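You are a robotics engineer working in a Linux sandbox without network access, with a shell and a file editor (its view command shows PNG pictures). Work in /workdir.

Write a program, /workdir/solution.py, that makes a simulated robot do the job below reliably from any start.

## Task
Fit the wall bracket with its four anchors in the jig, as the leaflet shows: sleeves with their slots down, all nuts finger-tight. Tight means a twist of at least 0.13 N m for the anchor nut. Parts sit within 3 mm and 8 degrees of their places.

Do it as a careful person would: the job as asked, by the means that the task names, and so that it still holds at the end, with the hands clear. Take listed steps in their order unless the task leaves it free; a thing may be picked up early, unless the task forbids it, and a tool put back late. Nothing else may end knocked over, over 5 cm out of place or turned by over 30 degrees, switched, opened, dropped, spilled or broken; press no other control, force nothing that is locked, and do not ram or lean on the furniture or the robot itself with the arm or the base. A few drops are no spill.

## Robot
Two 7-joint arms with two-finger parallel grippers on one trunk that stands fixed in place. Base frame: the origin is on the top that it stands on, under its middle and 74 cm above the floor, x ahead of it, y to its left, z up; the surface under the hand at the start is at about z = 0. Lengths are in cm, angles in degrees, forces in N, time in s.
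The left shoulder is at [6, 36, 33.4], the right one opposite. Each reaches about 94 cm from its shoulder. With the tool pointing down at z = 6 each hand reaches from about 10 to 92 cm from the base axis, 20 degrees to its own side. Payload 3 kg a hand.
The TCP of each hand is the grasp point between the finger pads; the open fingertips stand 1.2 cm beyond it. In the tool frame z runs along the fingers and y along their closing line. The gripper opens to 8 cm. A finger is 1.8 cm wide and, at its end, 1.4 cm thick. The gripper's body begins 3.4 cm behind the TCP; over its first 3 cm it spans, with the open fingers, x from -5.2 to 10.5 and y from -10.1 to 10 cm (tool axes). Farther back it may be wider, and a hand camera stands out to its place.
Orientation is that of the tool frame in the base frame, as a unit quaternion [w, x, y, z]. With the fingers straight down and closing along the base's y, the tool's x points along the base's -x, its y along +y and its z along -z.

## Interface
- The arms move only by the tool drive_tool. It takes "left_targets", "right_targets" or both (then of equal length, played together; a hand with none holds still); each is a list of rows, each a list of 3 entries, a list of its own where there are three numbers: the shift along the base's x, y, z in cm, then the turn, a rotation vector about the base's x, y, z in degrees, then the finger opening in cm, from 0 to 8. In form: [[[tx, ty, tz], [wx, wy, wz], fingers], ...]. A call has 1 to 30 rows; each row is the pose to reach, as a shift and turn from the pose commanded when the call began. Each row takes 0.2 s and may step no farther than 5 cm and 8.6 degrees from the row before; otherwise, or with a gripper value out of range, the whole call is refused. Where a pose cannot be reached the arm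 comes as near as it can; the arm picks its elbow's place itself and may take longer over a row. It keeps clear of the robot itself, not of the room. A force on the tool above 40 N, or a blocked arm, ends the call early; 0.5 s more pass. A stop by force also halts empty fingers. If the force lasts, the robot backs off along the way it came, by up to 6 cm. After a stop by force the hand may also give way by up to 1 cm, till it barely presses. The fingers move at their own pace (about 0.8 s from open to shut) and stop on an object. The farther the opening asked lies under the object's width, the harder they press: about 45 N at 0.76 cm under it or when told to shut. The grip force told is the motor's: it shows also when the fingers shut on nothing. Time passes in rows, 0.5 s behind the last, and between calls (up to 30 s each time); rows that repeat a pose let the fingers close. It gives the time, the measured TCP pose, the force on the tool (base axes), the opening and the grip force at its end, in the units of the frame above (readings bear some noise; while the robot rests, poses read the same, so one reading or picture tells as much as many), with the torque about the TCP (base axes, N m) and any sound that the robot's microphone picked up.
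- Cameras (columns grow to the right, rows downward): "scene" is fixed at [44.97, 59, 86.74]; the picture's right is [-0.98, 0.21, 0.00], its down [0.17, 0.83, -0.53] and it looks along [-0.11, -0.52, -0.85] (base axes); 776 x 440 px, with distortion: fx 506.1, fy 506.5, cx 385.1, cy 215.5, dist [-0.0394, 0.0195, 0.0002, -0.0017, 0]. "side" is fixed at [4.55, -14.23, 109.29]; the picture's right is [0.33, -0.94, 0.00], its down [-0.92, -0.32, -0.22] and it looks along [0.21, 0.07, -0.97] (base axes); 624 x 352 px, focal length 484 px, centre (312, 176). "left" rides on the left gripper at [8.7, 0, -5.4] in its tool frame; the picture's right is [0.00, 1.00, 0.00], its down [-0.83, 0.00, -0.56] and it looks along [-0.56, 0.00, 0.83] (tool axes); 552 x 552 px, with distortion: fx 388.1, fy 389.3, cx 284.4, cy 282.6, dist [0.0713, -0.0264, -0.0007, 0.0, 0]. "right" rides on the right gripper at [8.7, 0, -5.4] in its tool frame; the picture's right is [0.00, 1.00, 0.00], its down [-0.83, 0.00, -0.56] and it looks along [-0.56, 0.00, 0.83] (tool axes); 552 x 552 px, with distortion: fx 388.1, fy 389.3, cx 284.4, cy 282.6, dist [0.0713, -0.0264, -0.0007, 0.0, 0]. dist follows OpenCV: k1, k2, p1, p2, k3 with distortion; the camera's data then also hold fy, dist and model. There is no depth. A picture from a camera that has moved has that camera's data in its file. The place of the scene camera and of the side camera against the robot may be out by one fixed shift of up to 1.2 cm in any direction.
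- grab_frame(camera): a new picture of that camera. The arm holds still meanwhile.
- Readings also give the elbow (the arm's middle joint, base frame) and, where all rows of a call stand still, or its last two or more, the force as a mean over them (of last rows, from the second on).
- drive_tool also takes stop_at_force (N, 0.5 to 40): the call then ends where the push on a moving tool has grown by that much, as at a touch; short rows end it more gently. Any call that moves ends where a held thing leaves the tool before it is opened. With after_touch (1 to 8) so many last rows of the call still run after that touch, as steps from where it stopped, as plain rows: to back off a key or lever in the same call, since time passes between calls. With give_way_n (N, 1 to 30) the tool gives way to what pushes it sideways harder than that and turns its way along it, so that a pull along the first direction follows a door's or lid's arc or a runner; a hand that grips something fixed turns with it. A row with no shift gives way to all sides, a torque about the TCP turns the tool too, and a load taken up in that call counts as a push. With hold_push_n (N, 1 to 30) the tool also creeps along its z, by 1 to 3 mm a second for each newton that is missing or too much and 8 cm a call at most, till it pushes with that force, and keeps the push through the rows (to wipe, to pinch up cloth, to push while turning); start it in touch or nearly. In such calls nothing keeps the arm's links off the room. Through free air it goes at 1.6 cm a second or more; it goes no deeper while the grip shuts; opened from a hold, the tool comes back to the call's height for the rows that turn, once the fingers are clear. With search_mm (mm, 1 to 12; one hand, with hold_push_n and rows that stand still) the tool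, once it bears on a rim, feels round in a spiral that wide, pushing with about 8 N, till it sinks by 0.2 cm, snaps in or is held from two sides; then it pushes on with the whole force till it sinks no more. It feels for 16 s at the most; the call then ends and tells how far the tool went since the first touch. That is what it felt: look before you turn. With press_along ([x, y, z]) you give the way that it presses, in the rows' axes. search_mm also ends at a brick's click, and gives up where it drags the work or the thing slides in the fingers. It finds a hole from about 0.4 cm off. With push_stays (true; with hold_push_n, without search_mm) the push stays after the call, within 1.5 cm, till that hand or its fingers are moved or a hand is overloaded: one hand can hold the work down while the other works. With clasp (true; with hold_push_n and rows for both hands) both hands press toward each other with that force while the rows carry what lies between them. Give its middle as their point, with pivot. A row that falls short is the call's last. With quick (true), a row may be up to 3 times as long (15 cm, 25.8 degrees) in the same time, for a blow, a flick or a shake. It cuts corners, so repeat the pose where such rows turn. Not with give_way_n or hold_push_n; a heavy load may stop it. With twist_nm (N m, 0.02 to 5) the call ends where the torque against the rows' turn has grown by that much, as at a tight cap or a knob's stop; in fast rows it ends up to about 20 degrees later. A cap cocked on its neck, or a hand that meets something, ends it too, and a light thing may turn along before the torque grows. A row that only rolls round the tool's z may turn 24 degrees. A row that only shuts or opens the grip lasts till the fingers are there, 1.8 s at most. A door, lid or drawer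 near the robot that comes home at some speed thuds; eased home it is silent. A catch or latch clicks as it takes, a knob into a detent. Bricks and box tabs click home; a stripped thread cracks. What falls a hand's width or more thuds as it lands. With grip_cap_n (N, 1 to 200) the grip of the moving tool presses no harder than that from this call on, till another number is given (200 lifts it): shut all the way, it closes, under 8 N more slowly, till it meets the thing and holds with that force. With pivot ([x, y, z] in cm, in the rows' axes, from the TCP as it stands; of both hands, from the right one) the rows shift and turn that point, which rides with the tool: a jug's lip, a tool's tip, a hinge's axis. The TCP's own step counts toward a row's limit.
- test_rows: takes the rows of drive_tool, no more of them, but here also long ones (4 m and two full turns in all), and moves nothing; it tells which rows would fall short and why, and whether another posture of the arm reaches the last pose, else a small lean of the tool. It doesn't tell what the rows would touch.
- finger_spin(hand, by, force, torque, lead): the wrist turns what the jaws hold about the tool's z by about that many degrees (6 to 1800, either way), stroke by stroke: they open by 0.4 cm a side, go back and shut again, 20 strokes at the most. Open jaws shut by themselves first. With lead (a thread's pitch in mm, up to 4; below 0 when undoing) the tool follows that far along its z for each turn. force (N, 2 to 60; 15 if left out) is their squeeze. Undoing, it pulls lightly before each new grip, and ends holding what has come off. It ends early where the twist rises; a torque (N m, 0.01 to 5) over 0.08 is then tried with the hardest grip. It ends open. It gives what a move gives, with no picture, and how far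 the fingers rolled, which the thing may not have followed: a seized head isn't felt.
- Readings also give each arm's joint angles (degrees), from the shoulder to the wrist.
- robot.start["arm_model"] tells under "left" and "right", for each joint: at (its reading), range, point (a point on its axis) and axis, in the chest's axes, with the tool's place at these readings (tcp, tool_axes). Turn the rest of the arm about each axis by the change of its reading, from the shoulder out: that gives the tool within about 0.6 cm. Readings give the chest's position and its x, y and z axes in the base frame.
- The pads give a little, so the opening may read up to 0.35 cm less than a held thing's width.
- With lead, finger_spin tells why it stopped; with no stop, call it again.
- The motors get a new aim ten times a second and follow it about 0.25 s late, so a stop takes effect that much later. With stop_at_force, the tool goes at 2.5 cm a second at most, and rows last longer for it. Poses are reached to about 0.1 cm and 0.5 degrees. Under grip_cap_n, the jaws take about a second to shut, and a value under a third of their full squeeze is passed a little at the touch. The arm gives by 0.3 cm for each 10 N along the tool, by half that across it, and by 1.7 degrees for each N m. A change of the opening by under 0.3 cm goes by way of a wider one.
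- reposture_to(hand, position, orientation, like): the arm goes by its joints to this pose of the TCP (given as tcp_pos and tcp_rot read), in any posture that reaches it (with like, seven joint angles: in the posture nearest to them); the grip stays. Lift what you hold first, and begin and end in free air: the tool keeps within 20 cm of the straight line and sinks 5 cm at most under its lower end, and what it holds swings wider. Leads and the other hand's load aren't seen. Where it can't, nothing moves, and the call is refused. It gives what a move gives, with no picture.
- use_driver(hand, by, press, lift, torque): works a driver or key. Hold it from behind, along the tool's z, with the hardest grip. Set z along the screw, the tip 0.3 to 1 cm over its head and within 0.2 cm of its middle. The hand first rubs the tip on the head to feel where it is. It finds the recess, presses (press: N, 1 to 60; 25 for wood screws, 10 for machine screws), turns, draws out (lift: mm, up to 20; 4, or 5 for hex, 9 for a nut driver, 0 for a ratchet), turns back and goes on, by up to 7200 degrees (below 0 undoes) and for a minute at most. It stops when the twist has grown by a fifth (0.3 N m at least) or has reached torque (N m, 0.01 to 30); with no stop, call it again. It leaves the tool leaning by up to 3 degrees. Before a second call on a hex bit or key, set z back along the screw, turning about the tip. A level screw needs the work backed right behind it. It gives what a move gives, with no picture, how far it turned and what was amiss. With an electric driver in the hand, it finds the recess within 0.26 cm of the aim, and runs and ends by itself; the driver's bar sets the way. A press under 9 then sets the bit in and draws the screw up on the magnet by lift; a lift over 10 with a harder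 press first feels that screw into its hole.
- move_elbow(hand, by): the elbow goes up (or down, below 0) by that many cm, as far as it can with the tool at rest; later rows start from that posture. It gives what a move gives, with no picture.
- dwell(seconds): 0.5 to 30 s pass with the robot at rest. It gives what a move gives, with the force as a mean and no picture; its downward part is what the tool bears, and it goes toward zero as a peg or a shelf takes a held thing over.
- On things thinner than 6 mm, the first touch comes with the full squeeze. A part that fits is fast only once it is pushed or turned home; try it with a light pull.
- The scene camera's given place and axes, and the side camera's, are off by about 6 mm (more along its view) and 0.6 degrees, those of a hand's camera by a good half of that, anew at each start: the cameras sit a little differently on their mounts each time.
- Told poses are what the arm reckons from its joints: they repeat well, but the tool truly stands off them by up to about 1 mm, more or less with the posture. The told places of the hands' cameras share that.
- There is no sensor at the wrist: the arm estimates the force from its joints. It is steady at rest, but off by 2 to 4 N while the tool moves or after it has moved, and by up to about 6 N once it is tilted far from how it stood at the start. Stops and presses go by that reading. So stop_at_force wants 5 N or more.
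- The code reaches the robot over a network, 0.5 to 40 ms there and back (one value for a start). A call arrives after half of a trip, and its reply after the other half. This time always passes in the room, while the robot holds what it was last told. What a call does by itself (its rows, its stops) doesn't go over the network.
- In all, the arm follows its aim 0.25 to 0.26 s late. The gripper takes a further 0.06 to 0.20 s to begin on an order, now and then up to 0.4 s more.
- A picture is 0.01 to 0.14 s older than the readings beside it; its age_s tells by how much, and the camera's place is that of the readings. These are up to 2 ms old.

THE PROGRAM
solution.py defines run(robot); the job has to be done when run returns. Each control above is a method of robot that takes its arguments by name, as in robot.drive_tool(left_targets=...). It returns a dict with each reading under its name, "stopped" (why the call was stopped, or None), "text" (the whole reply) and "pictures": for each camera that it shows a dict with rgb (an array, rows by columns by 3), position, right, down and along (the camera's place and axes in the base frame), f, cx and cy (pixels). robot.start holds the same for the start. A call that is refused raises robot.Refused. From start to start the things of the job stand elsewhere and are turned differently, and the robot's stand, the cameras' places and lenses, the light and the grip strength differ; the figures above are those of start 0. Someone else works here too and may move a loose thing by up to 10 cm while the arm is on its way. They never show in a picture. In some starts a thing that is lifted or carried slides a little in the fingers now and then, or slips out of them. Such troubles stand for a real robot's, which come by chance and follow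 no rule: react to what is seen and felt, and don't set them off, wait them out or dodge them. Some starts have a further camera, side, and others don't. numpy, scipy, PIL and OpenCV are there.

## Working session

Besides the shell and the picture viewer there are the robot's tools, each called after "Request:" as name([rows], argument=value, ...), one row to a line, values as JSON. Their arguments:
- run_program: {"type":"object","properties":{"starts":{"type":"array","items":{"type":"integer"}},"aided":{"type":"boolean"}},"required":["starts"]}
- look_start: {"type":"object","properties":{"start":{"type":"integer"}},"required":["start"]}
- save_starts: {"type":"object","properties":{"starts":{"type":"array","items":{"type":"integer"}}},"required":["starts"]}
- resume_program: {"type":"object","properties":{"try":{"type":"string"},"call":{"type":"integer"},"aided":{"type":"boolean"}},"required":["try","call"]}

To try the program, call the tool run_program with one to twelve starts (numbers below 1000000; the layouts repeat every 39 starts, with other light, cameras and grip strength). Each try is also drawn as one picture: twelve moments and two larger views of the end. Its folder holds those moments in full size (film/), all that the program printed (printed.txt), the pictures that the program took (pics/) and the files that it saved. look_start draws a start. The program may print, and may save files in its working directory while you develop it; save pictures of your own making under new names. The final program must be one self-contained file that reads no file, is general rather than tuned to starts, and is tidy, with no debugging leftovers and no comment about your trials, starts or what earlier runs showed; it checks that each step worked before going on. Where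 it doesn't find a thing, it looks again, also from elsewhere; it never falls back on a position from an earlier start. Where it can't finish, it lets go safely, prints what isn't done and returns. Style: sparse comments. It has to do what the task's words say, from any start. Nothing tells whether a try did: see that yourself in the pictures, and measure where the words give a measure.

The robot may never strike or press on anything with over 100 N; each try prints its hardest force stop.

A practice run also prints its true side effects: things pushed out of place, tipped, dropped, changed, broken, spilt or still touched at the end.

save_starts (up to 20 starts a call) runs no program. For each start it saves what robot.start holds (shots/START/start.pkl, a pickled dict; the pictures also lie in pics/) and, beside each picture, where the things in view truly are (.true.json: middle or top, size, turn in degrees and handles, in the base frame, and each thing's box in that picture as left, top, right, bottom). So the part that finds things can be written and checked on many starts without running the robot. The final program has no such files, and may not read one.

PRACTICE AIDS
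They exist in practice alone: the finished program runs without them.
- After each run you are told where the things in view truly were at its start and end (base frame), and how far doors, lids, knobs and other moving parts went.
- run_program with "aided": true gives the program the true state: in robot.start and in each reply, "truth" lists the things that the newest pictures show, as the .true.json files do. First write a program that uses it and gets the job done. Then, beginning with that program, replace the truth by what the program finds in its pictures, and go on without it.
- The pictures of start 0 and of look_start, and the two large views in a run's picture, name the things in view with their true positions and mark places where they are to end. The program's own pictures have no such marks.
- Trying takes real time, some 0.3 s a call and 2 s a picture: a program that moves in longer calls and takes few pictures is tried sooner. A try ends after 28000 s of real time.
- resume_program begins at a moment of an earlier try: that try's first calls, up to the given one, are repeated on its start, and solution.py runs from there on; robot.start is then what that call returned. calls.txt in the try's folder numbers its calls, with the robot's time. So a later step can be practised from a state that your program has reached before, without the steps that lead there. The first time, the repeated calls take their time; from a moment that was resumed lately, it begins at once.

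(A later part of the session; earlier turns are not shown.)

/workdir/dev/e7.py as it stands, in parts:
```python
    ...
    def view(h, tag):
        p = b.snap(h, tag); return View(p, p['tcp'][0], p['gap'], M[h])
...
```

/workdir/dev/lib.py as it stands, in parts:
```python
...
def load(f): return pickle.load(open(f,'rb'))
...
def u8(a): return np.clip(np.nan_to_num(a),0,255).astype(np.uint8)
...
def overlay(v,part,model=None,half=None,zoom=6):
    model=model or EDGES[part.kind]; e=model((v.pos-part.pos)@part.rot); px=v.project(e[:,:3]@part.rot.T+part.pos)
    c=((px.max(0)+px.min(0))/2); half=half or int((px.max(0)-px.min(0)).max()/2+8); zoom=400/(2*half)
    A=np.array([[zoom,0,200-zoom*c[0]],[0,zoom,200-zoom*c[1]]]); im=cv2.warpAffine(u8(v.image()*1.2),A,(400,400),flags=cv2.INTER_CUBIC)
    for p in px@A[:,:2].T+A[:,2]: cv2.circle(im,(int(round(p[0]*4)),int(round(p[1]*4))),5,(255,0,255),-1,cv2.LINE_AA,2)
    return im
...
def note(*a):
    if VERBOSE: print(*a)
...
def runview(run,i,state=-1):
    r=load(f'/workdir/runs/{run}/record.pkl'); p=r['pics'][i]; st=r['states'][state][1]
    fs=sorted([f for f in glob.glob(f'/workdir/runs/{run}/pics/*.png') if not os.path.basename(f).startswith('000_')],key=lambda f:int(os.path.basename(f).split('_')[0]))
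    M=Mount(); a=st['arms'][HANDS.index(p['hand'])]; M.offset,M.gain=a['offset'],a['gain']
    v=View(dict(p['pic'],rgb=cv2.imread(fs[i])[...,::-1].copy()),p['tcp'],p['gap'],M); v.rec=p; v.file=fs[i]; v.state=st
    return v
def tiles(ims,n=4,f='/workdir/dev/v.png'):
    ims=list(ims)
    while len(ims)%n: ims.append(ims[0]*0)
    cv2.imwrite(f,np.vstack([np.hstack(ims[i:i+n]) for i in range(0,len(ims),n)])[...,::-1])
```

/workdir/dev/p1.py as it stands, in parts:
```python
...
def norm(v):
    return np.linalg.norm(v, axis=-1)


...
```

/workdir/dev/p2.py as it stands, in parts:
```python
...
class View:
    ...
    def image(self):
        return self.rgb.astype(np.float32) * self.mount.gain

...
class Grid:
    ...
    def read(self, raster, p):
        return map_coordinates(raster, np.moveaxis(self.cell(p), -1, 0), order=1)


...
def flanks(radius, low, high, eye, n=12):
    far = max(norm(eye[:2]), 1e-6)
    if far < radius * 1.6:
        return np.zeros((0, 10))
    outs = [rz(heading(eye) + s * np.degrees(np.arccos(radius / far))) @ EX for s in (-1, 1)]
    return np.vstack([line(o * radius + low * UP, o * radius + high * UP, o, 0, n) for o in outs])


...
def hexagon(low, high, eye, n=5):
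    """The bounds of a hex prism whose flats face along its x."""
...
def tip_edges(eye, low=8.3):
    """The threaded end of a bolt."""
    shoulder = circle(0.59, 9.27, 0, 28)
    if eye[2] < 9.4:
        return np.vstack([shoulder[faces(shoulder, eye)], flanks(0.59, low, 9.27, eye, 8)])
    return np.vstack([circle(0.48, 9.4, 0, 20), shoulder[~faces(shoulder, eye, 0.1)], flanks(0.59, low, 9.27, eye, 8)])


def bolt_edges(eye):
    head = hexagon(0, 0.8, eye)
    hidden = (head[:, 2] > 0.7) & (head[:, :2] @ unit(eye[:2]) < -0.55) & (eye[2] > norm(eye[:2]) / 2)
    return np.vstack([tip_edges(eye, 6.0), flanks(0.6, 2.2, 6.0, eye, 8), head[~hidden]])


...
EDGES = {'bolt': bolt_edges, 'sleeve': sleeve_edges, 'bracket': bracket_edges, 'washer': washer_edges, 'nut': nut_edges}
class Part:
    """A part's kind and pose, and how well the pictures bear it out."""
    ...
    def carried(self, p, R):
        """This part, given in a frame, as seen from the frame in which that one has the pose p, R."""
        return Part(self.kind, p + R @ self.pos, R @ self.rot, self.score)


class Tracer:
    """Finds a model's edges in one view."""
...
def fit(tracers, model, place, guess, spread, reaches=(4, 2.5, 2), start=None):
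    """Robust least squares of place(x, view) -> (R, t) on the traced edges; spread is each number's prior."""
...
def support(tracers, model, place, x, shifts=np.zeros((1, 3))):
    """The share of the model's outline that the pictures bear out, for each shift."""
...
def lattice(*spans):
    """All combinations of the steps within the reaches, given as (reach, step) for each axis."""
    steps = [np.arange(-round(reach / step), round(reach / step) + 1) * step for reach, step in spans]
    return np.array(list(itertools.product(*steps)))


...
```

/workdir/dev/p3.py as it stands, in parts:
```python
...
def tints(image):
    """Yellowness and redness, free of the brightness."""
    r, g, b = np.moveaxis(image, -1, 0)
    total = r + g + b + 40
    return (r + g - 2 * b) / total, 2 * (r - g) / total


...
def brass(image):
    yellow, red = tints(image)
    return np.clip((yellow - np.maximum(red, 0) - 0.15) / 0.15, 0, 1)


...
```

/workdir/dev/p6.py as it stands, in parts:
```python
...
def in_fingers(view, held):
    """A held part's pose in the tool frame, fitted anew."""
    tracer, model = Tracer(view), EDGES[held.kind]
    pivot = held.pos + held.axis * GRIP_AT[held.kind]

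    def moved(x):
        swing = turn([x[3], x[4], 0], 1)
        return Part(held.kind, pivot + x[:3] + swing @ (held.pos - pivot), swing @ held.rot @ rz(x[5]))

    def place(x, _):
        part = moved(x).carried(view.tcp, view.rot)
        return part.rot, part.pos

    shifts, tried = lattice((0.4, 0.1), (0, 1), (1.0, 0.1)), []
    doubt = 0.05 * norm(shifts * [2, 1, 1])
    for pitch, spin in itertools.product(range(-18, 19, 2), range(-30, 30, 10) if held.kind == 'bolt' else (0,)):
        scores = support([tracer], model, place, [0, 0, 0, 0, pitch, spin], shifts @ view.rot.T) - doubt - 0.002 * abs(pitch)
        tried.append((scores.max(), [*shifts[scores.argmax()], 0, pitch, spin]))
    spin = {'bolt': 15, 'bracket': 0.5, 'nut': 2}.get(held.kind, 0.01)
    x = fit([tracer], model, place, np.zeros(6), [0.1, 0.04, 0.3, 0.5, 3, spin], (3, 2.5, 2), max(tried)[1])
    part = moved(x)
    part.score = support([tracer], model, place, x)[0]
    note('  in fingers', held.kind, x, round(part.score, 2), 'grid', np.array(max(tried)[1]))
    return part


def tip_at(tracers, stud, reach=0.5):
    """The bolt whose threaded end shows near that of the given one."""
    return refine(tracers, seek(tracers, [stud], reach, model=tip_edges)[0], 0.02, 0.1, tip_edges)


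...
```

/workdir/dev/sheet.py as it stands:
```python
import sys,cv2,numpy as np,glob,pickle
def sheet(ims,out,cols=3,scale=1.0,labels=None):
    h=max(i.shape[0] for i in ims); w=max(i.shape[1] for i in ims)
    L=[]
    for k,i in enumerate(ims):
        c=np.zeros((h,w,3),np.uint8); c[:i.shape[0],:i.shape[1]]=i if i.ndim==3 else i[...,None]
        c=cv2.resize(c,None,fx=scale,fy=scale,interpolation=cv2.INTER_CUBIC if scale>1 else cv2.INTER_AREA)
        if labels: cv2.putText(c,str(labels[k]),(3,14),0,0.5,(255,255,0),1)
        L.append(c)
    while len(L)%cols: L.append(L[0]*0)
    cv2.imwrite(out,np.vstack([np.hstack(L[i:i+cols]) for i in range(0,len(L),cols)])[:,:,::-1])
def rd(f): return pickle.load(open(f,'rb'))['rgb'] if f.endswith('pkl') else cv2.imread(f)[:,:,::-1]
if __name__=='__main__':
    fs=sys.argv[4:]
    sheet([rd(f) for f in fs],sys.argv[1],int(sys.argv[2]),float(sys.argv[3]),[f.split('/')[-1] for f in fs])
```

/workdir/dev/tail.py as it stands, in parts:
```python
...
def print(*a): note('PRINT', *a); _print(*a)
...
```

View /workdir/dev/v.png

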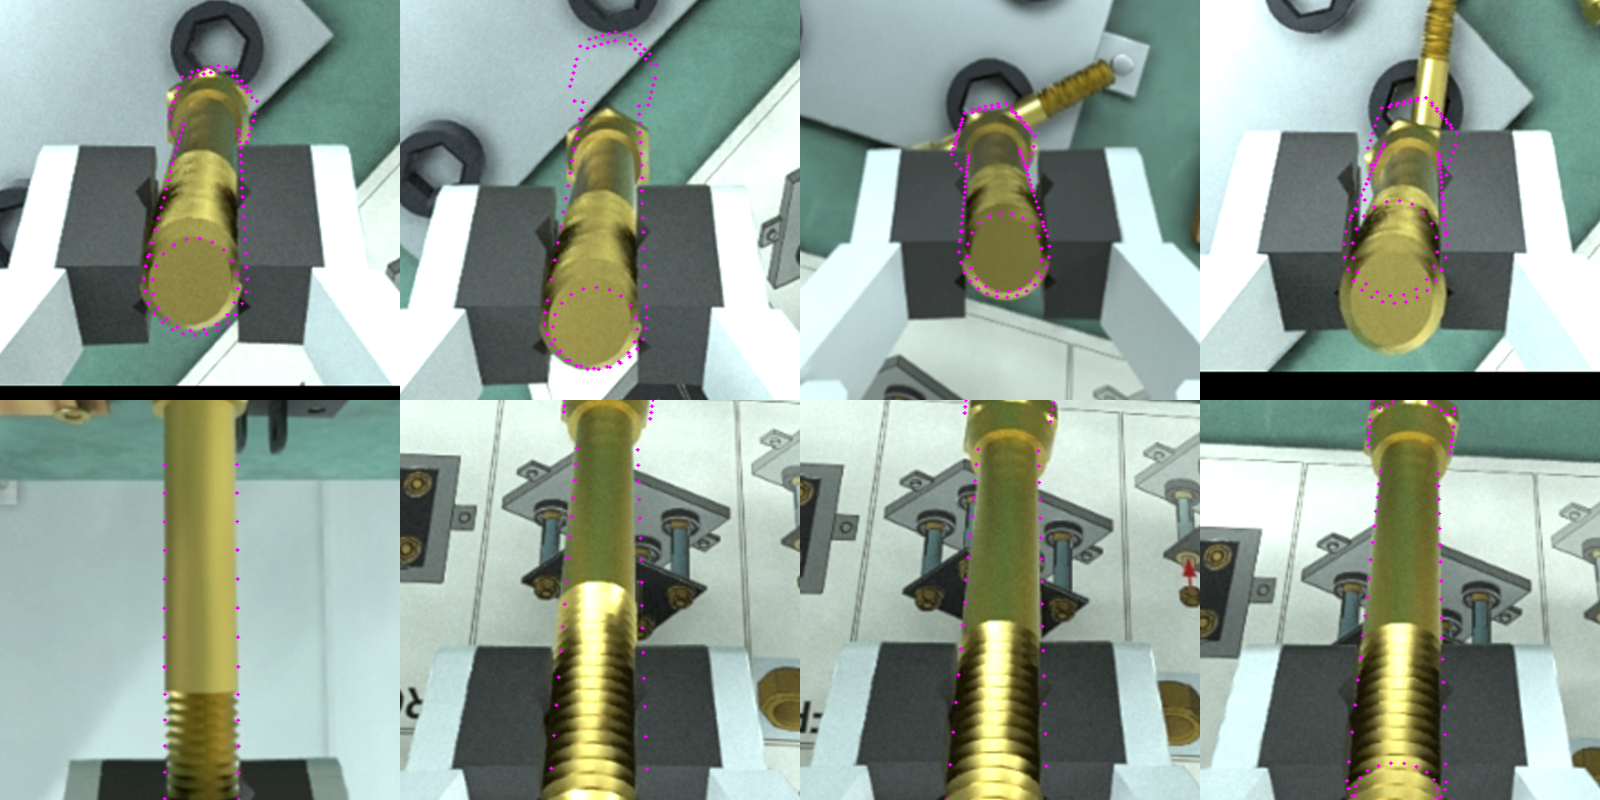

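```bash
cd /workdir/dev; sed -n 140,423p p2.py
```

```text
def flanks(radius, low, high, eye, n=12):
    far = max(norm(eye[:2]), 1e-6)
    if far < radius * 1.6:
        return np.zeros((0, 10))
    outs = [rz(heading(eye) + s * np.degrees(np.arccos(radius / far))) @ EX for s in (-1, 1)]
    return np.vstack([line(o * radius + low * UP, o * radius + high * UP, o, 0, n) for o in outs])


def slab(half, top, eye, sign, n):
    out = []
    for k, s in itertools.product((0, 1), (-1, 1)):
        normal, run = s * np.eye(3)[k], 0.92 * half[1 - k] * np.eye(3)[1 - k]
        near = normal @ eye > half[k]
        middle = normal * half[k] + UP * (0 if near else top)
        if not (near and sign < 0):
            out.append(line(middle - run, middle + run, normal, sign, n))
    return np.vstack(out)


def barrel(radius, low, high, eye):
    ends = [circle(radius, z, 0, 28) for z in (low, high)]
    ends = [end if shown else end[faces(end, eye)] for end, shown in zip(ends, (eye[2] < low, eye[2] > high))]
    return np.vstack(ends + [flanks(radius, low, high, eye, int(2 * (high - low)) + 1)])


def bore(radius, low, high, eye, sign=0):
    if low - 0.15 * norm(eye) < eye[2] < high + 0.15 * norm(eye):
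        return np.zeros((0, 10))
    return circle(radius, high if eye[2] > high else low, sign, 28)


def hexagon(low, high, eye, n=5):
    """The bounds of a hex prism whose flats face along its x."""
    out, normals = [], around(6)
    near = normals @ eye > 0.95
    for k, normal in enumerate(normals):
        run = 0.42 * np.cross(UP, normal)
        for z, shown in ((low, eye[2] < low), (high, eye[2] > high)):
            if near[k] or shown:
                out.append(line(0.95 * normal + z * UP - run, 0.95 * normal + z * UP + run, normal, 0, n))
        if near[k] or near[k - 1]:
            corner, count = unit(normal + normals[k - 1]), 1 + int(6 * norm(unit(eye)[:2]) ** 2)
            out.append(line(1.09 * corner + (low + 0.1) * UP, 1.09 * corner + (high - 0.1) * UP, corner, 0, count))
    return np.vstack(out)


def jig_edges(eye):
    rings = [rim(SOCKET_RADIUS, DECK, SOCKET_TOP, eye, 1, 40, c) for c in CORNERS]
    return np.vstack(rings + [slab(JIG_HALF, DECK, eye, -1, 24)])


def tip_edges(eye, low=8.3):
    """The threaded end of a bolt."""
    shoulder = circle(0.59, 9.27, 0, 28)
    if eye[2] < 9.4:
        return np.vstack([shoulder[faces(shoulder, eye)], flanks(0.59, low, 9.27, eye, 8)])
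    return np.vstack([circle(0.48, 9.4, 0, 20), shoulder[~faces(shoulder, eye, 0.1)], flanks(0.59, low, 9.27, eye, 8)])


def bolt_edges(eye):
    head = hexagon(0, 0.8, eye)
    hidden = (head[:, 2] > 0.7) & (head[:, :2] @ unit(eye[:2]) < -0.55) & (eye[2] > norm(eye[:2]) / 2)
    return np.vstack([tip_edges(eye, 6.0), flanks(0.6, 2.2, 6.0, eye, 8), head[~hidden]])


def stud_edges(eye):
    """A bolt whose head is sunk in a hole."""
    return np.vstack([tip_edges(eye, 6.0), flanks(0.6, 2.6, 6.0, eye, 8)])


def sleeve_edges(eye):
    return np.vstack([barrel(0.8, 0, 6, eye), bore(0.63, 0, 6, eye, 1)])


def washer_edges(eye):
    return np.vstack([barrel(1.3, 0, 0.25, eye), bore(0.65, 0, 0.25, eye)])


def nut_edges(eye):
    return np.vstack([hexagon(0, 1, eye), bore(0.6, 0, 1, eye)])


def bracket_edges(eye):
    holes = [rim(0.72, PLATE_TOP, 0, eye, -1, 20, c) for c in CORNERS]
    return np.vstack(holes + [slab(PLATE_HALF, PLATE_TOP, eye, 1, 24)])


EDGES = {'bolt': bolt_edges, 'sleeve': sleeve_edges, 'bracket': bracket_edges, 'washer': washer_edges, 'nut': nut_edges}


class Part:
    """A part's kind and pose, and how well the pictures bear it out."""

    def __init__(self, kind, pos, rot=np.eye(3), score=0.0):
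        self.kind, self.pos, self.rot, self.score = kind, np.array(pos, float), rot, score
        self.axis = rot[:, 2]
        self.middle = self.pos + self.axis * LENGTH[kind] / 2
        self.top = self.pos + self.axis * LENGTH[kind]
        self.tilt = np.degrees(np.arccos(np.clip(self.axis[2], -1, 1)))
        self.lying = self.tilt > 50
        self.yaw = heading(self.axis if self.lying else rot[:, 0])

    @classmethod
    def centred(cls, kind, middle, rot, score=0.0):
        return cls(kind, middle - rot[:, 2] * LENGTH[kind] / 2, rot, score)

    def carried(self, p, R):
        """This part, given in a frame, as seen from the frame in which that one has the pose p, R."""
        return Part(self.kind, p + R @ self.pos, R @ self.rot, self.score)


class Tracer:
    """Finds a model's edges in one view."""

    def __init__(self, view, hidden=None):
        self.view, self.free = view, view.open_area()
        if hidden is not None:
            cv2.fillConvexPoly(self.free, cv2.convexHull(view.project(hidden).astype(np.int32)), 0)
        self.smooth = cv2.GaussianBlur(view.image(), (0, 0), 0.8)

    def shows(self, p):
        return self.sample(self.free, self.view.project(p + 1.2 * around(4))[None], cv2.INTER_NEAREST).all()

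    def locate(self, edges, R, t):
        """Pixels of the edge samples, their outward normals, and which of them are in sight."""
        points = edges[:, :3] @ R.T + t
        pixels = self.view.project(points)
        run = unit(self.view.project(points + 0.01 * edges[:, 3:6] @ R.T) - pixels)
        normals = run[:, ::-1] * [1, -1]
        outward = self.view.project(points + 0.01 * edges[:, 6:9] @ R.T) - pixels
        normals *= np.where((outward * normals).sum(1) < 0, -1, 1)[:, None]
        return pixels, normals, self.sample(self.free, pixels[:, None], cv2.INTER_NEAREST)[:, 0] > 0

    @staticmethod
    def sample(raster, pixels, how=cv2.INTER_LINEAR):
        return cv2.remap(raster, pixels.astype(np.float32), None, how)

    def step(self, pixels, normals, signs):
        """The contrast across each edge, for pixels of shape (edges, trials, 2)."""
        half = 0.5 * normals[:, None]
        change = self.sample(self.smooth, pixels + half) - self.sample(self.smooth, pixels - half)
        return np.where(signs[:, None] == 0, norm(change) / 1.73, change.mean(2) * signs[:, None])

    def score(self, edges, R, t, shifts):
        """How well the picture bears the model out at each shift (summed), and the number of samples."""
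        pixels, normals, seen = self.locate(edges, R, t)
        if seen.sum() < 4:
            return np.zeros(len(shifts)), 0
        edges, pixels, normals = edges[seen], pixels[seen], normals[seen]
        points = edges[:, :3] @ R.T + t
        slope = np.stack([self.view.project(points + 0.1 * axis) - pixels for axis in np.eye(3)], 1) * 10
        pixels = pixels[:, None] + shifts @ slope
        across = self.step(pixels, normals, edges[:, 9])
        along = self.step(pixels, normals[:, ::-1] * [1, -1], np.zeros(len(edges)))
        clean = np.maximum(across - 0.8 * along - 0.5, 0)
        return (clean / (clean + 4)).sum(0), len(edges)

    def trace(self, edges, R, t, reach):
        """The clearest edge within reach (pixels) of each sample, with its normal and weight."""
        pixels, normals, seen = self.locate(edges, R, t)
        offsets = np.arange(-reach, reach + 0.01, 0.25)
        contrast = self.step(pixels[:, None] + offsets[:, None] * normals[:, None], normals, edges[:, 9])
        contrast = cv2.GaussianBlur(contrast.astype(np.float32), (7, 1), 1.5)
        before, here, after = contrast[:, :-2], contrast[:, 1:-1], contrast[:, 2:]
        peaks = np.where((here >= before) & (here > after), here * (1 - 0.6 * (offsets[1:-1] / reach) ** 2), 0)
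        best = np.arange(len(edges)), peaks.argmax(1)
        a, b, c = before[best], here[best], after[best]
        offset = offsets[1:-1][best[1]] + 0.125 * (a - c) / np.minimum(a - 2 * b + c, -1e-6)
        strength = np.maximum(peaks[best] - 1.5, 0) * seen
        return pixels + offset.clip(-reach, reach)[:, None] * normals, normals, strength / (strength + 4)


def fit(tracers, model, place, guess, spread, reaches=(4, 2.5, 2), start=None):
    """Robust least squares of place(x, view) -> (R, t) on the traced edges; spread is each number's prior."""
    guess, spread = np.array(guess, float), np.array(spread, float)
    x = guess if start is None else np.array(start, float)
    for reach in reaches:
        marks = []
        for tracer in tracers:
            R, t = place(x, tracer.view)
            edges = model((tracer.view.pos - t) @ R)
            marks.append((tracer.view, edges[:, :3], *tracer.trace(edges, R, t, reach)))

        def misses(y):
            poses = ((view, *place(y, view), points, found, normals) for view, points, found, normals, _ in marks)
            return np.concatenate([((view.project(points @ R.T + t) - found) * normals).sum(1)
                                   for view, R, t, points, found, normals in poses])

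        miss, trust = misses(x), np.concatenate([mark[-1] for mark in marks])
        J = np.stack([(misses(x + 0.01 * step) - miss) / 0.01 for step in np.diag(spread)], 1)
        off, step = (x - guess) / spread, np.zeros(len(x))
        for _ in range(8):
            weighted = J.T * (trust / (1 + ((miss + J @ step) / max(0.5, reach / 3)) ** 2))
            step = -np.linalg.solve(weighted @ J + np.eye(len(x)), weighted @ miss + off)
        x = x + step * spread
    return x


def support(tracers, model, place, x, shifts=np.zeros((1, 3))):
    """The share of the model's outline that the pictures bear out, for each shift."""
    total, count, full = 0, 0, 0
    for tracer in tracers:
        R, t = place(x, tracer.view)
        edges = model((tracer.view.pos - t) @ R)
        score, seen = tracer.score(edges, R, t, shifts)
        total, count, full = total + score, count + seen, max(full, len(edges))
    return total / max(count, 0.6 * full)


def upright(x, view=None):
    return rz(x[3]), np.array(x[:3])


def calibrate(views, jig):
    """Fits the jig's x, y, z and yaw together with the mount of the camera that took the views."""
    mount = views[0].mount

    def place(x, view):
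        mount.offset = x[4:]
        view.update()
        return upright(x)

    tracers = [Tracer(v) for v in views]
    x = fit(tracers, jig_edges, place, np.r_[jig, np.zeros(6)], [2, 2, 0.05, 5] + [0.5] * 6, (14, 10, 7, 4, 2.5, 2),
            np.r_[jig, mount.offset])
    return x[:4], support(tracers, jig_edges, place, x)[0]


def lattice(*spans):
    """All combinations of the steps within the reaches, given as (reach, step) for each axis."""
    steps = [np.arange(-round(reach / step), round(reach / step) + 1) * step for reach, step in spans]
    return np.array(list(itertools.product(*steps)))


def model_of(part):
    return stud_edges if part.kind == 'bolt' and not part.lying else EDGES[part.kind]


def seek(tracers, guesses, reach=0.4, rise=0.0, model=None):
    """The guesses, each shifted to where the pictures bear it out best, the best one first."""
    step = max(0.08, reach / 6)
    shifts, out = lattice((reach, step), (reach, step), (rise, 0.2)), []
    for part in guesses:
        scores = support(tracers, model or model_of(part), lambda x, view: (part.rot, part.pos), None, shifts)
        out.append(Part(part.kind, part.pos + shifts[scores.argmax()], part.rot, scores.max()))
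    return sorted(out, key=lambda part: -part.score)


def refine(tracers, part, rise=0.05, lean=0.3, model=None):
    """Fits a part that is about known; rise and lean tell how free its height and its tilt are."""
    model = model or model_of(part)

    def place(x, view=None):
        R = turn(x[3:], 1) @ part.rot
        return R, part.middle + x[:3] - R[:, 2] * LENGTH[part.kind] / 2

    x = fit(tracers, model, place, np.zeros(6), [0.3, 0.3, rise, lean, lean, 8], (3.5, 2.5, 2))
    return Part(part.kind, *place(x)[::-1], support(tracers, model, place, x)[0])


def spun(part, angles):
    return [Part.centred(part.kind, part.middle, rz(a) @ part.rot) for a in angles]


def flipped(part):
    return Part.centred(part.kind, part.middle, part.rot @ turn(EX, 180), part.score)


def slot_side(tracers, sleeve):
    """Above zero where the sleeve's slots show at its own lower end, below where they show at the other."""
    total = 0.0
    for tracer in tracers:
        eye = (tracer.view.pos - sleeve.pos) @ sleeve.rot
        if norm(eye[:2]) < 0.3 * abs(eye[2] - 3):
            continue
        ring = 0.8 * around(90, heading(eye) - 64)[:33]
        points = ring[:, None] + np.r_[np.linspace(0.3, 2.4, 12), np.linspace(3.6, 5.7, 12)][:, None] * UP
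        pixels = tracer.view.project(points @ sleeve.rot.T + sleeve.pos)
        if tracer.sample(tracer.free, pixels, cv2.INTER_NEAREST).all():
            shade = np.median(np.log(tracer.sample(tracer.smooth, pixels).mean(2) + 10).reshape(-1, 2, 12), 2)
            dips = np.minimum(shade[:-8], shade[8:]) - shade[4:-4]
            total += dips[:, 0].max() - dips[:, 1].max()
    return total
```

```bash
cd /workdir/runs; grep -a "in fingers" 01[2-4]_*/log.txt | sed 's/log.txt:  in fingers//; s/grid.*//; s/_start/ /' | awk '{$1=$1};1' | cut -c1-80 | grep -v "nut" | head -90
```

```text
012 195/ bolt [ 0.01 0. -0.05 0.06 -0.63 12.58] 0.52
012 195/ bolt [-0.05 0. 0.05 0.04 0.26 1. ] 0.53
012 195/ bolt [ -0.02 0. 0.02 -0.04 -0.42 -30.23] 0.53
012 195/ bolt [-0. -0.01 -0.03 -0.01 0.35 -1. ] 0.51
012 195/ bolt [-0.1 -0.01 0.01 0.25 -0.49 -1.51] 0.51
012 195/ bolt [ 0.01 -0.01 0.15 -0.05 -1.9 -17.71] 0.51
012 195/ bolt [-0. 0.01 -0.25 0.1 0.8 0.15] 0.54
012 195/ sleeve [ 0.1 0.02 -0.01 -0.18 -0.24 -0. ] 0.72
012 195/ sleeve [ 0.17 0.02 -0.08 -0. -0.02 0. ] 0.76
012 195/ sleeve [ 0.1 0.05 -0.05 0.05 -0.53 -0. ] 0.59
012 195/ sleeve [ 0.01 0.01 -0.01 -0.02 -0.08 -0. ] 0.74
012 195/ sleeve [ 0.01 0. -0. -0.01 0.07 -0. ] 0.74
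012 195/ sleeve [ 0.01 -0. -0. 0.05 0.03 -0. ] 0.77
012 195/ sleeve [-0.02 0. 0.05 0.02 0.6 0. ] 0.75
012 195/ sleeve [-0.05 -0. 0.01 0.16 1.78 0. ] 0.75
012 195/ sleeve [ 0.17 -0.01 -0.13 -0.06 -0.32 -0. ] 0.44
012 195/ bracket [-0. 0. -0.03 0.02 -0.07 0.05] 0.74
012 195/ washer [-0.02 0.02 -0. 0.12 0.92 0. ] 0.66
012 195/ washer [-0.04 0.03 -0.03 0.03 1.19 -0. ] 0.67
013 195/ washer [-0.03 0.02 -0.04 -0.11 0.57 -0. ] 0.66
013 195/ washer [-0.04 0.02 -0.01 -0.12 0.45 -0. ] 0.69
013 195/ washer [-0.06 0.02 -0.04 -0.01 0.99 -0. ] 0.8
014 196/ sleeve [ 0.1 0.01 -0.03 0.03 -0.18 -0. ] 0.65
014 197/ sleeve [ 0.03 0. -0.02 0.07 -0.3 0. ] 0.73
014 197/ bolt [-0.02 -0.05 0.03 -0.08 -0.41 7.44] 0.46
014 197/ bolt [ -0.05 -0.01 -0.02 -0.04 -0.77 -19.55] 0.61
014 197/ bolt [-0.05 0. 0.01 -0.01 0.29 0.46] 0.63
014 197/ bolt [-0.01 -0. -0. -0.02 0.04 -0.17] 0.63
014 200/ bolt [ 0.04 0. 0.16 -0.18 11.83 3.94] 0.42
014 200/ bolt [ 0.06 -0.01 -0.48 0.03 18.39 -1.39] 0.42
014 200/ bolt [ 0. 0. -0.04 -0.15 -1.36 -12.72] 0.17
014 200/ bolt [ 0.03 -0. 0.07 0.15 9.09 -14.22] 0.43
014 200/ bolt [ 0.05 0. 0.11 -0.06 12.99 -22.17] 0.37
014 200/ bolt [ -0.11 0.01 -1.04 -0.22 -18.41 -31.5 ] 0.17
014 200/ bolt [ 0.02 0.01 -0.39 -0.27 9.14 -20.65] 0.33
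014 200/ bolt [ 0.06 -0.01 0.09 -0.33 13.29 27.15] 0.4
014 200/ bolt [ 0.09 -0.01 0.08 -0.04 16.75 -3.4 ] 0.33
014 200/ bolt [-0.05 -0. -0.04 -0.31 -9.75 9.17] 0.25
014 200/ bolt [-0.04 0. -0.04 -0.37 -9.68 11.39] 0.23
014 200/ bolt [ 0.07 -0. 0.08 0.04 -0.12 -27.91] 0.47
014 200/ bolt [ -0.04 0.01 0.02 0.3 -0.1 -30.59] 0.52
014 200/ bolt [ 0.05 0. -0.02 -0.04 -0. -26.3 ] 0.46
014 200/ bolt [ 0.03 0. -0.02 0.05 -0.58 -1.71] 0.45
014 200/ bolt [ -0.06 0. 0.04 0.02 0.45 -32.32] 0.51
014 200/ bolt [ 0.02 -0.06 -0.02 0.13 -1.22 -1.68] 0.56
014 200/ bolt [ 0.02 -0.02 0.38 0.02 -7.98 1.39] 0.59
014 200/ bolt [ 0. -0.01 0.01 -0.1 -0.11 -2.12] 0.55
014 200/ bolt [-0. 0.01 -0.39 0.09 1.86 0.99] 0.57
014 200/ bolt [ 0.02 -0.01 -0.01 -0.14 -0.15 -2.53] 0.58
014 200/ bolt [ 0.04 -0.02 -0.04 -0.1 0.96 0.47] 0.56
014 200/ bolt [ 0.06 -0.02 0.38 0.1 -2.67 18.11] 0.56
014 200/ bolt [ 0.04 0.01 0.31 0. -1.56 -0.7 ] 0.6
014 201/ bolt [ 0.04 0.03 0.74 0.08 -4.87 8.17] 0.5
014 202/ bolt [ 0.01 -0.04 0.04 0.04 -0.82 9.03] 0.52
014 202/ bolt [ -0.09 0.01 0.02 -0.04 -0.81 -35.09] 0.56
014 202/ bolt [-0.07 0. 0.03 0.03 0.37 -0.06] 0.55
014 202/ bolt [-0.05 0. 0.02 0.02 0.29 -0.04] 0.56
014 202/ bolt [-0.03 0. 0.02 0.02 0.19 0.05] 0.58
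014 202/ bolt [-0.02 0. 0.01 0.01 0.1 -0.17] 0.57
014 202/ bolt [-0.02 -0. 0.01 -0.02 0.08 -0.17] 0.57
014 202/ bolt [-0.01 -0. 0. -0.02 0.03 0.53] 0.58
014 204/ sleeve [ 0.13 -0.01 -0.05 -0.19 -0.98 -0. ] 0.79
014 206/ sleeve [ 0.14 0. -0.05 0.11 -0.91 -0. ] 0.65
014 206/ sleeve [ 0.2 -0. -0.11 0.06 -0.51 -0. ] 0.33
014 207/ bolt [-0.03 0.01 -0.01 0.19 -1.28 11.23] 0.56
014 207/ bolt [ -0.07 -0.01 0.01 0.09 -0.5 -31.22] 0.6
014 207/ bolt [-0.05 -0.01 0.03 -0.02 0.32 0.45] 0.51
014 207/ bolt [-0.02 -0.02 -0.06 0.11 -0.88 -1.77] 0.52
```

```bash
cd /workdir/dev; python3 - <<'E'
from lib import *
ims=[]
for i in (63,103,129,172):
    v=runview('014_start200',i); h=Part(*v.rec['held']); w=h.carried(v.tcp,v.rot)
    ims.append(overlay(v,w,half=75,model=lambda e:np.vstack([bolt_edges(e)[[0]],bolt_edges(e)[[-1]]])))
    t=Tracer(v); pl=lambda x,_:(w.rot,w.pos)
    print(i,(v.pos-w.pos)@w.rot,[round(support([t],m,pl,None)[0],2) for m in (bolt_edges,tip_edges,lambda e:hexagon(0,.8,e))])
for i in (63,103,129,172):
    v=runview('014_start200',i); h=Part(*v.rec['held']); w=h.carried(v.tcp,v.rot)
    ims.append(overlay(v,w,half=45,model=lambda e:hexagon(0,.8,e)))
tiles(ims)
E
```

```text
63 [-3.44  1.13 17.81] [np.float64(0.24), np.float64(0.14), np.float64(0.28)]
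103 [-1.62 -2.22 18.84] [np.float64(0.21), np.float64(0.18), np.float64(0.29)]
129 [-2.01  0.82 18.22] [np.float64(0.08), np.float64(0.05), np.float64(0.13)]
172 [-7.89  3.67 13.49] [np.float64(0.26), np.float64(0.17), np.float64(0.07)]
```

View /workdir/dev/v.png

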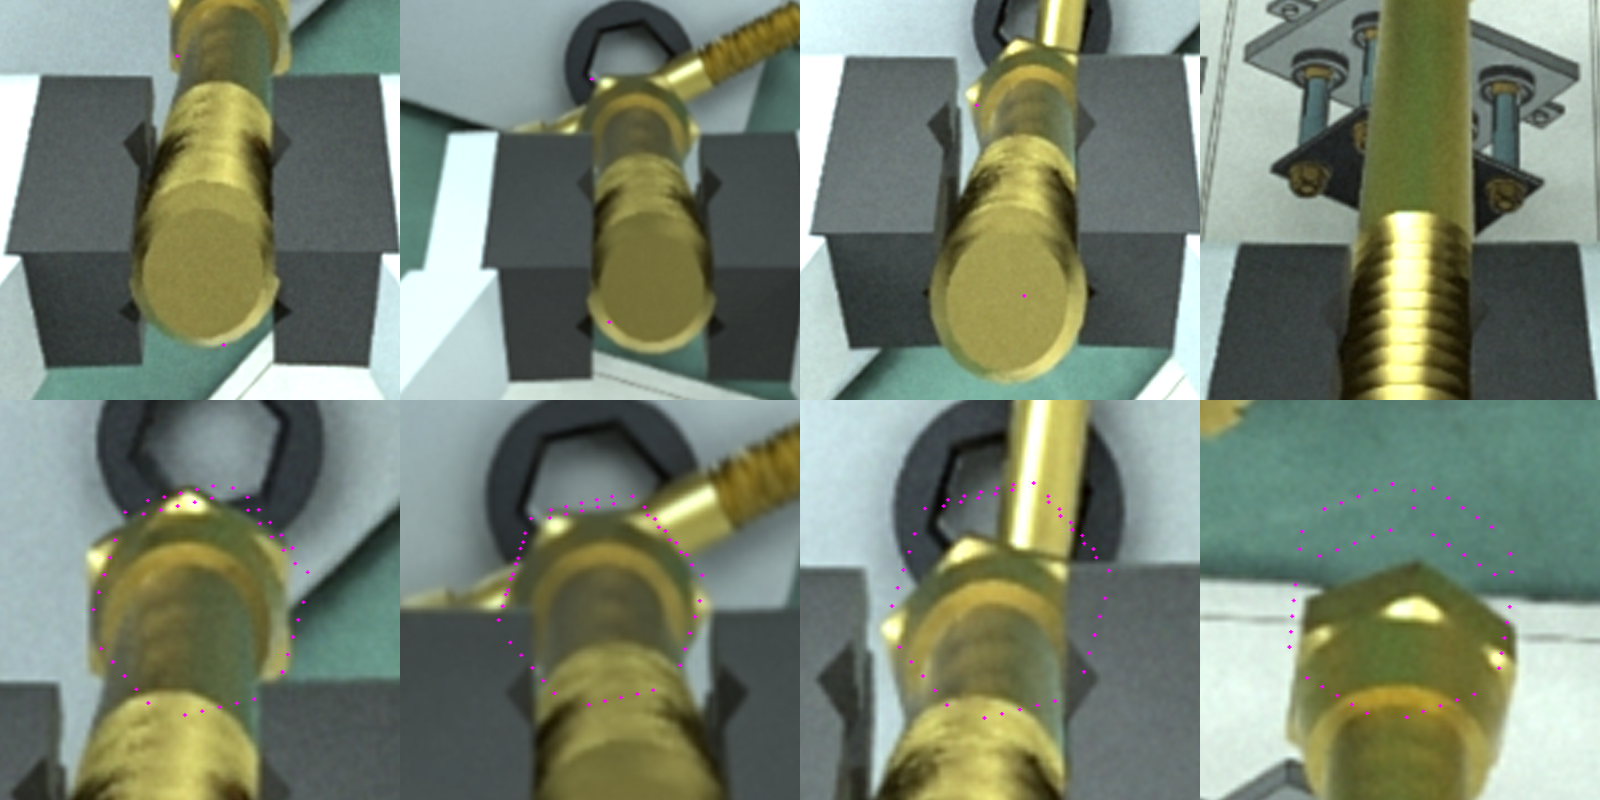

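```bash
cd /workdir/dev; python3 - <<'E'
import re
s=open('p2.py').read()
a=s.index('def bolt_edges'); b=s.index('def stud_edges')
s=s[:a]+'''def head_edges(eye):
    """A bolt's head, as far as the shank leaves it in sight."""
    head = hexagon(0, 0.8, eye)
    ray = eye - head[:, :3]
    share = -(head[:, :2] * ray[:, :2]).sum(1) / (ray[:, :2] ** 2).sum(1)
    nearest = head[:, :3] + ray * np.clip(share, 0, 9.4 / max(eye[2], 9.4))[:, None]
    return head[norm(nearest[:, :2]) > np.interp(nearest[:, 2], (0.78, 0.8, 2.2), (0, 0.85, 0.62))]


def bolt_edges(eye):
    return np.vstack([tip_edges(eye, 6.0), flanks(0.6, 2.2, 6.0, eye, 8), head_edges(eye)])


'''+s[b:]
open('p2.py','w').write(s)
s=open('p6.py').read()
a=s.index('    shifts, tried = lattice((0.4'); b=s.index('def tip_at')
s=s[:a]+'''    def rating(x, shifts=np.zeros((1, 3))):
        features = (head_edges, head_edges, tip_edges) if held.kind == 'bolt' else (model,)
        return np.mean([support([tracer], feature, place, x, shifts @ view.rot.T) for feature in features], 0)

    shifts, tried = lattice((0.3, 0.06), (0.06, 0.06), (1.0, 0.08)), []
    doubt = 0.05 * norm(shifts * [3, 3, 1])
    for pitch, spin in itertools.product(np.arange(-15, 15.1, 1.5), range(-30, 30, 10) if held.kind == 'bolt' else (0,)):
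        scores = rating([0, 0, 0, 0, pitch, spin], shifts) - doubt - 0.004 * abs(pitch)
        tried.append((scores.max(), [*shifts[scores.argmax()], 0, pitch, spin]))
    spin = {'bolt': 15, 'bracket': 0.5, 'nut': 2}.get(held.kind, 0.01)
    x = fit([tracer], model, place, np.zeros(6), [0.1, 0.04, 0.3, 0.5, 3, spin], (3, 2.5, 2), max(tried)[1])
    part = moved(x)
    part.score = rating(x)[0]
    note('  in fingers', held.kind, x, round(part.score, 2), 'grid', np.array(max(tried)[1]), round(max(tried)[0], 2))
    return part


'''+s[b:]
open('p6.py','w').write(s)
E
cat > t_inf.py <<'E'
from lib import *
ims=[]
for run,I in (('014_start200',(63,103,129,150,171,172,193,194)),('014_start201',None),('014_start197',None),('014_start207',None),('012_start195',None)):
    r=load(f'../runs/{run}/record.pkl')
    if I is None:
        I=[i for i,p in enumerate(r['pics']) if p['held'] and p['held'][0]=='bolt' and not r['pics'][i-1]['held']][:3]
    for i in I:
        v=runview(run,i); h=Part(*v.rec['held']); t=time.time(); print(run,i,end=''); g=in_fingers(v,h); w=g.carried(v.tcp,v.rot)
        ims.append(cv2.resize(overlay(v,w),(300,300)))
print(time.time()-t)
tiles(ims,5)
E
python3 t_inf.py
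```

```text
014_start200 63  in fingers bolt [ 0.01 -0.04  0.04  0.43 -0.57 18.22] 0.41 grid [-0.24 -0.06  0.16  0.    0.   20.  ] 0.36
014_start200 103  in fingers bolt [ 0.08 -0.03  0.84  0.26  4.4  17.05] 0.39 grid [ 0.24 -0.06  0.96  0.    3.   20.  ] 0.43
014_start200 129  in fingers bolt [ 0.03  0.    0.4   0.04  4.51 -9.3 ] 0.36 grid [  0.12   0.     0.32   0.     4.5  -10.  ] 0.37
014_start200 150  in fingers bolt [0.01 0.   0.11 0.31 0.   1.81] 0.37 grid [-0.06 -0.06  0.16  0.    1.5   0.  ] 0.33
014_start200 171  in fingers bolt [ 0.04 -0.07  0.37  0.15 -2.83 -0.48] 0.45 grid [ 0.12 -0.06  0.32  0.   -3.    0.  ] 0.46
014_start200 172  in fingers bolt [-0.01 -0.02  0.02  0.05 -6.08 -1.6 ] 0.46 grid [ 0.  0.  0.  0. -6.  0.] 0.45
014_start200 193  in fingers bolt [-0.05 -0.02 -0.31 -0.    0.94 18.19] 0.44 grid [-0.18  0.   -0.24  0.    1.5  20.  ] 0.45
014_start200 194  in fingers bolt [ 0.02  0.01  0.03 -0.04 -0.19  0.11] 0.43 grid [0.06 0.   0.   0.   0.   0.  ] 0.44
014_start201 35  in fingers bolt [-0.02  0.03  0.08  0.08 -1.89  6.94] 0.34 grid [ 0.    0.    0.08  0.   -1.5  10.  ] 0.4
014_start197 73  in fingers bolt [-0.02 -0.05  0.03 -0.07 -0.4   7.61] 0.35 grid [ 0.   -0.06  0.    0.    0.   10.  ] 0.38
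014_start197 77  in fingers bolt [ -0.01  -0.01  -0.1   -0.04  -0.79 -19.58] 0.48 grid [  0.12   0.    -0.16   0.    -1.5  -20.  ] 0.46
014_start207 50  in fingers bolt [-0.03  0.01 -0.01  0.19 -1.27 11.45] 0.41 grid [-0.06  0.    0.    0.   -1.5  10.  ] 0.41
014_start207 54  in fingers bolt [  0.02  -0.01  -0.07   0.12  -0.91 -31.  ] 0.44 grid [ -0.06   0.     0.     0.     0.   -30.  ] 0.47
014_start207 110  in fingers bolt [-0.01 -0.03 -0.06  0.07 -0.88 -1.03] 0.36 grid [-0.06 -0.06  0.    0.    0.    0.  ] 0.39
012_start195 35  in fingers bolt [-0.08  0.01  0.03  0.12 -0.22 12.75] 0.39 grid [-0.06  0.    0.    0.    0.   10.  ] 0.4
012_start195 40  in fingers bolt [  0.02  -0.    -0.02  -0.05  -0.6  -30.2 ] 0.42 grid [  0.   0.   0.   0.   0. -30.] 0.45
012_start195 45  in fingers bolt [-0.09 -0.    0.01  0.27 -0.51 -1.5 ] 0.38 grid [ 0.06 -0.06 -0.08  0.   -1.5   0.  ] 0.39
2.7336628437042236
```

View /workdir/dev/v.png

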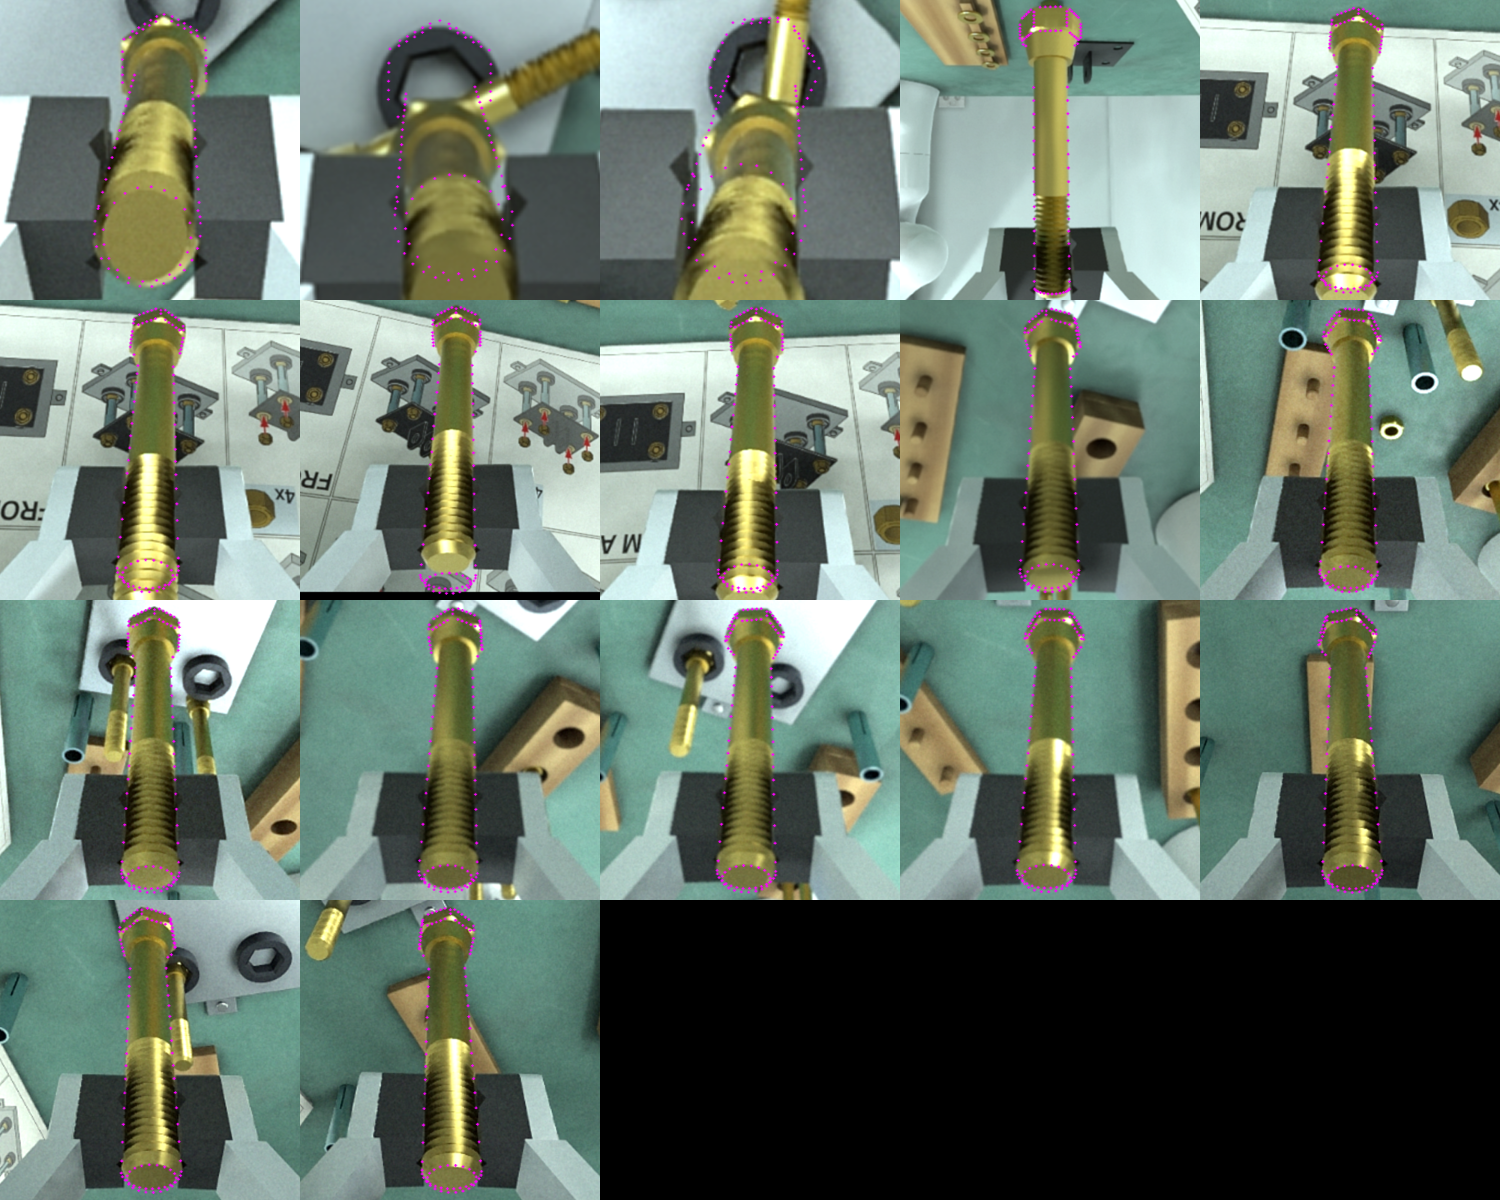

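```bash
cd /workdir/dev; python3 - <<'E'
s=open('p2.py').read()
s=s.replace('''    """Finds a model's edges in one view."""

    def __init__(self, view, hidden=None):''','''    """Finds a model's edges in one view; with golden, only those that bound something of brass."""

    def __init__(self, view, hidden=None, golden=False):''')
s=s.replace('''        self.smooth = cv2.GaussianBlur(view.image(), (0, 0), 0.8)
''','''        self.smooth = cv2.GaussianBlur(view.image(), (0, 0), 0.8)
        if golden:
            self.smooth = cv2.GaussianBlur(np.dstack([300 * np.clip(tints(view.image())[0], 0.02, 0.22)] * 3), (0, 0), 1.0)
''')
open('p2.py','w').write(s)
s=open('p6.py').read()
s=s.replace('''    tracer, model = Tracer(view), EDGES[held.kind]
''','''    tracers, model = [Tracer(view)] + [Tracer(view, golden=True)] * (held.kind == 'bolt'), EDGES[held.kind]
''')
s=s.replace("support([tracer], feature, place","support(tracers, feature, place").replace("x = fit([tracer], model, place, np.zeros(6), [0.1, 0.04","x = fit(tracers, model, place, np.zeros(6), [0.1, 0.04")
s=s.replace('''        features = (head_edges, head_edges, tip_edges) if held.kind == 'bolt' else (model,)
        return np.mean([''','''        features = (head_edges, tip_edges) if held.kind == 'bolt' else (model,)
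        return np.mean([''')
open('p6.py','w').write(s)
E
python3 t_inf.py; python3 - <<'E'
import sys; sys.path.insert(0,'/workdir/dev')
from lib import *
ims=[]
for i in (63,103,129,172,193):
    v=runview('014_start200',i); t=Tracer(v,golden=True); ims.append(cv2.resize(u8(t.smooth*3.5)[100:500,90:490],(300,300)))
a=cv2.imread('/workdir/dev/v.png')[:600]
cv2.imwrite('/workdir/dev/v.png',np.vstack([a,np.hstack(ims)]))
E
```

```text
014_start200 63  in fingers bolt [ 0.   -0.04  0.04  0.48 -0.65 19.42] 0.47 grid [-0.12 -0.06  0.08  0.    0.   20.  ] 0.45
014_start200 103  in fingers bolt [  0.01   0.01  -0.04  -0.08  -0.35 -11.15] 0.39 grid [  0.     0.    -0.08   0.     0.   -20.  ] 0.44
014_start200 129  in fingers bolt [ 0.05  0.02  0.71  0.02 -6.69  2.85] 0.11 grid [ 0.   -0.06  0.72  0.   -7.5  10.  ] 0.32
014_start200 150  in fingers bolt [ 0.06 -0.01 -0.06  0.21 -0.25  1.47] 0.42 grid [ 0.06  0.   -0.08  0.    0.    0.  ] 0.39
014_start200 171  in fingers bolt [-0.05 -0.07  0.02  0.09 -0.92 -2.02] 0.45 grid [ 0.   -0.06  0.    0.   -1.5   0.  ] 0.43
014_start200 172  in fingers bolt [ 0.03 -0.02 -0.33 -0.06 -4.88 -3.04] 0.36 grid [ 0.24  0.   -0.4   0.   -6.    0.  ] 0.37
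014_start200 193  in fingers bolt [-0.12 -0.03  0.09 -0.11 -0.36 19.25] 0.44 grid [-0.18  0.    0.08  0.    0.   20.  ] 0.44
014_start200 194  in fingers bolt [-0.1   0.01 -0.4  -0.1   2.24  1.89] 0.38 grid [-0.06  0.   -0.4   0.    1.5   0.  ] 0.41
014_start201 35  in fingers bolt [-0.05  0.05  0.09  0.19 -1.86  7.03] 0.31 grid [ 0.    0.    0.08  0.   -1.5  10.  ] 0.31
014_start197 73  in fingers bolt [-0.04 -0.06  0.05 -0.12 -0.42  7.34] 0.36 grid [ 0.   -0.06  0.    0.    0.    0.  ] 0.39
014_start197 77  in fingers bolt [ -0.06  -0.01  -0.07   0.    -0.55 -19.76] 0.4 grid [  0.     0.    -0.08   0.    -1.5  -20.  ] 0.44
014_start207 50  in fingers bolt [-0.09  0.02  0.02  0.24 -1.15 10.96] 0.46 grid [ 0.   0.   0.   0.  -1.5 20. ] 0.48
014_start207 54  in fingers bolt [ -0.01   0.    -0.06   0.18  -0.91 -27.92] 0.4 grid [ -0.06  -0.06   0.     0.     0.   -30.  ] 0.42
014_start207 110  in fingers bolt [-0.05 -0.03 -0.04 -0.   -0.89 -3.62] 0.44 grid [ -0.24  -0.06   0.08   0.     0.   -10.  ] 0.45
012_start195 35  in fingers bolt [ 0.02  0.   -0.06  0.08 -0.8  13.3 ] 0.43 grid [-0.06  0.    0.    0.    0.   10.  ] 0.46
012_start195 40  in fingers bolt [  0.01   0.02  -0.03   0.08  -0.53 -30.2 ] 0.44 grid [  0.   0.   0.   0.   0. -30.] 0.48
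012_start195 45  in fingers bolt [-0.11 -0.    0.02  0.35 -0.52 -2.89] 0.43 grid [-0.12  0.    0.    0.    0.    0.  ] 0.43
2.343402147293091
```

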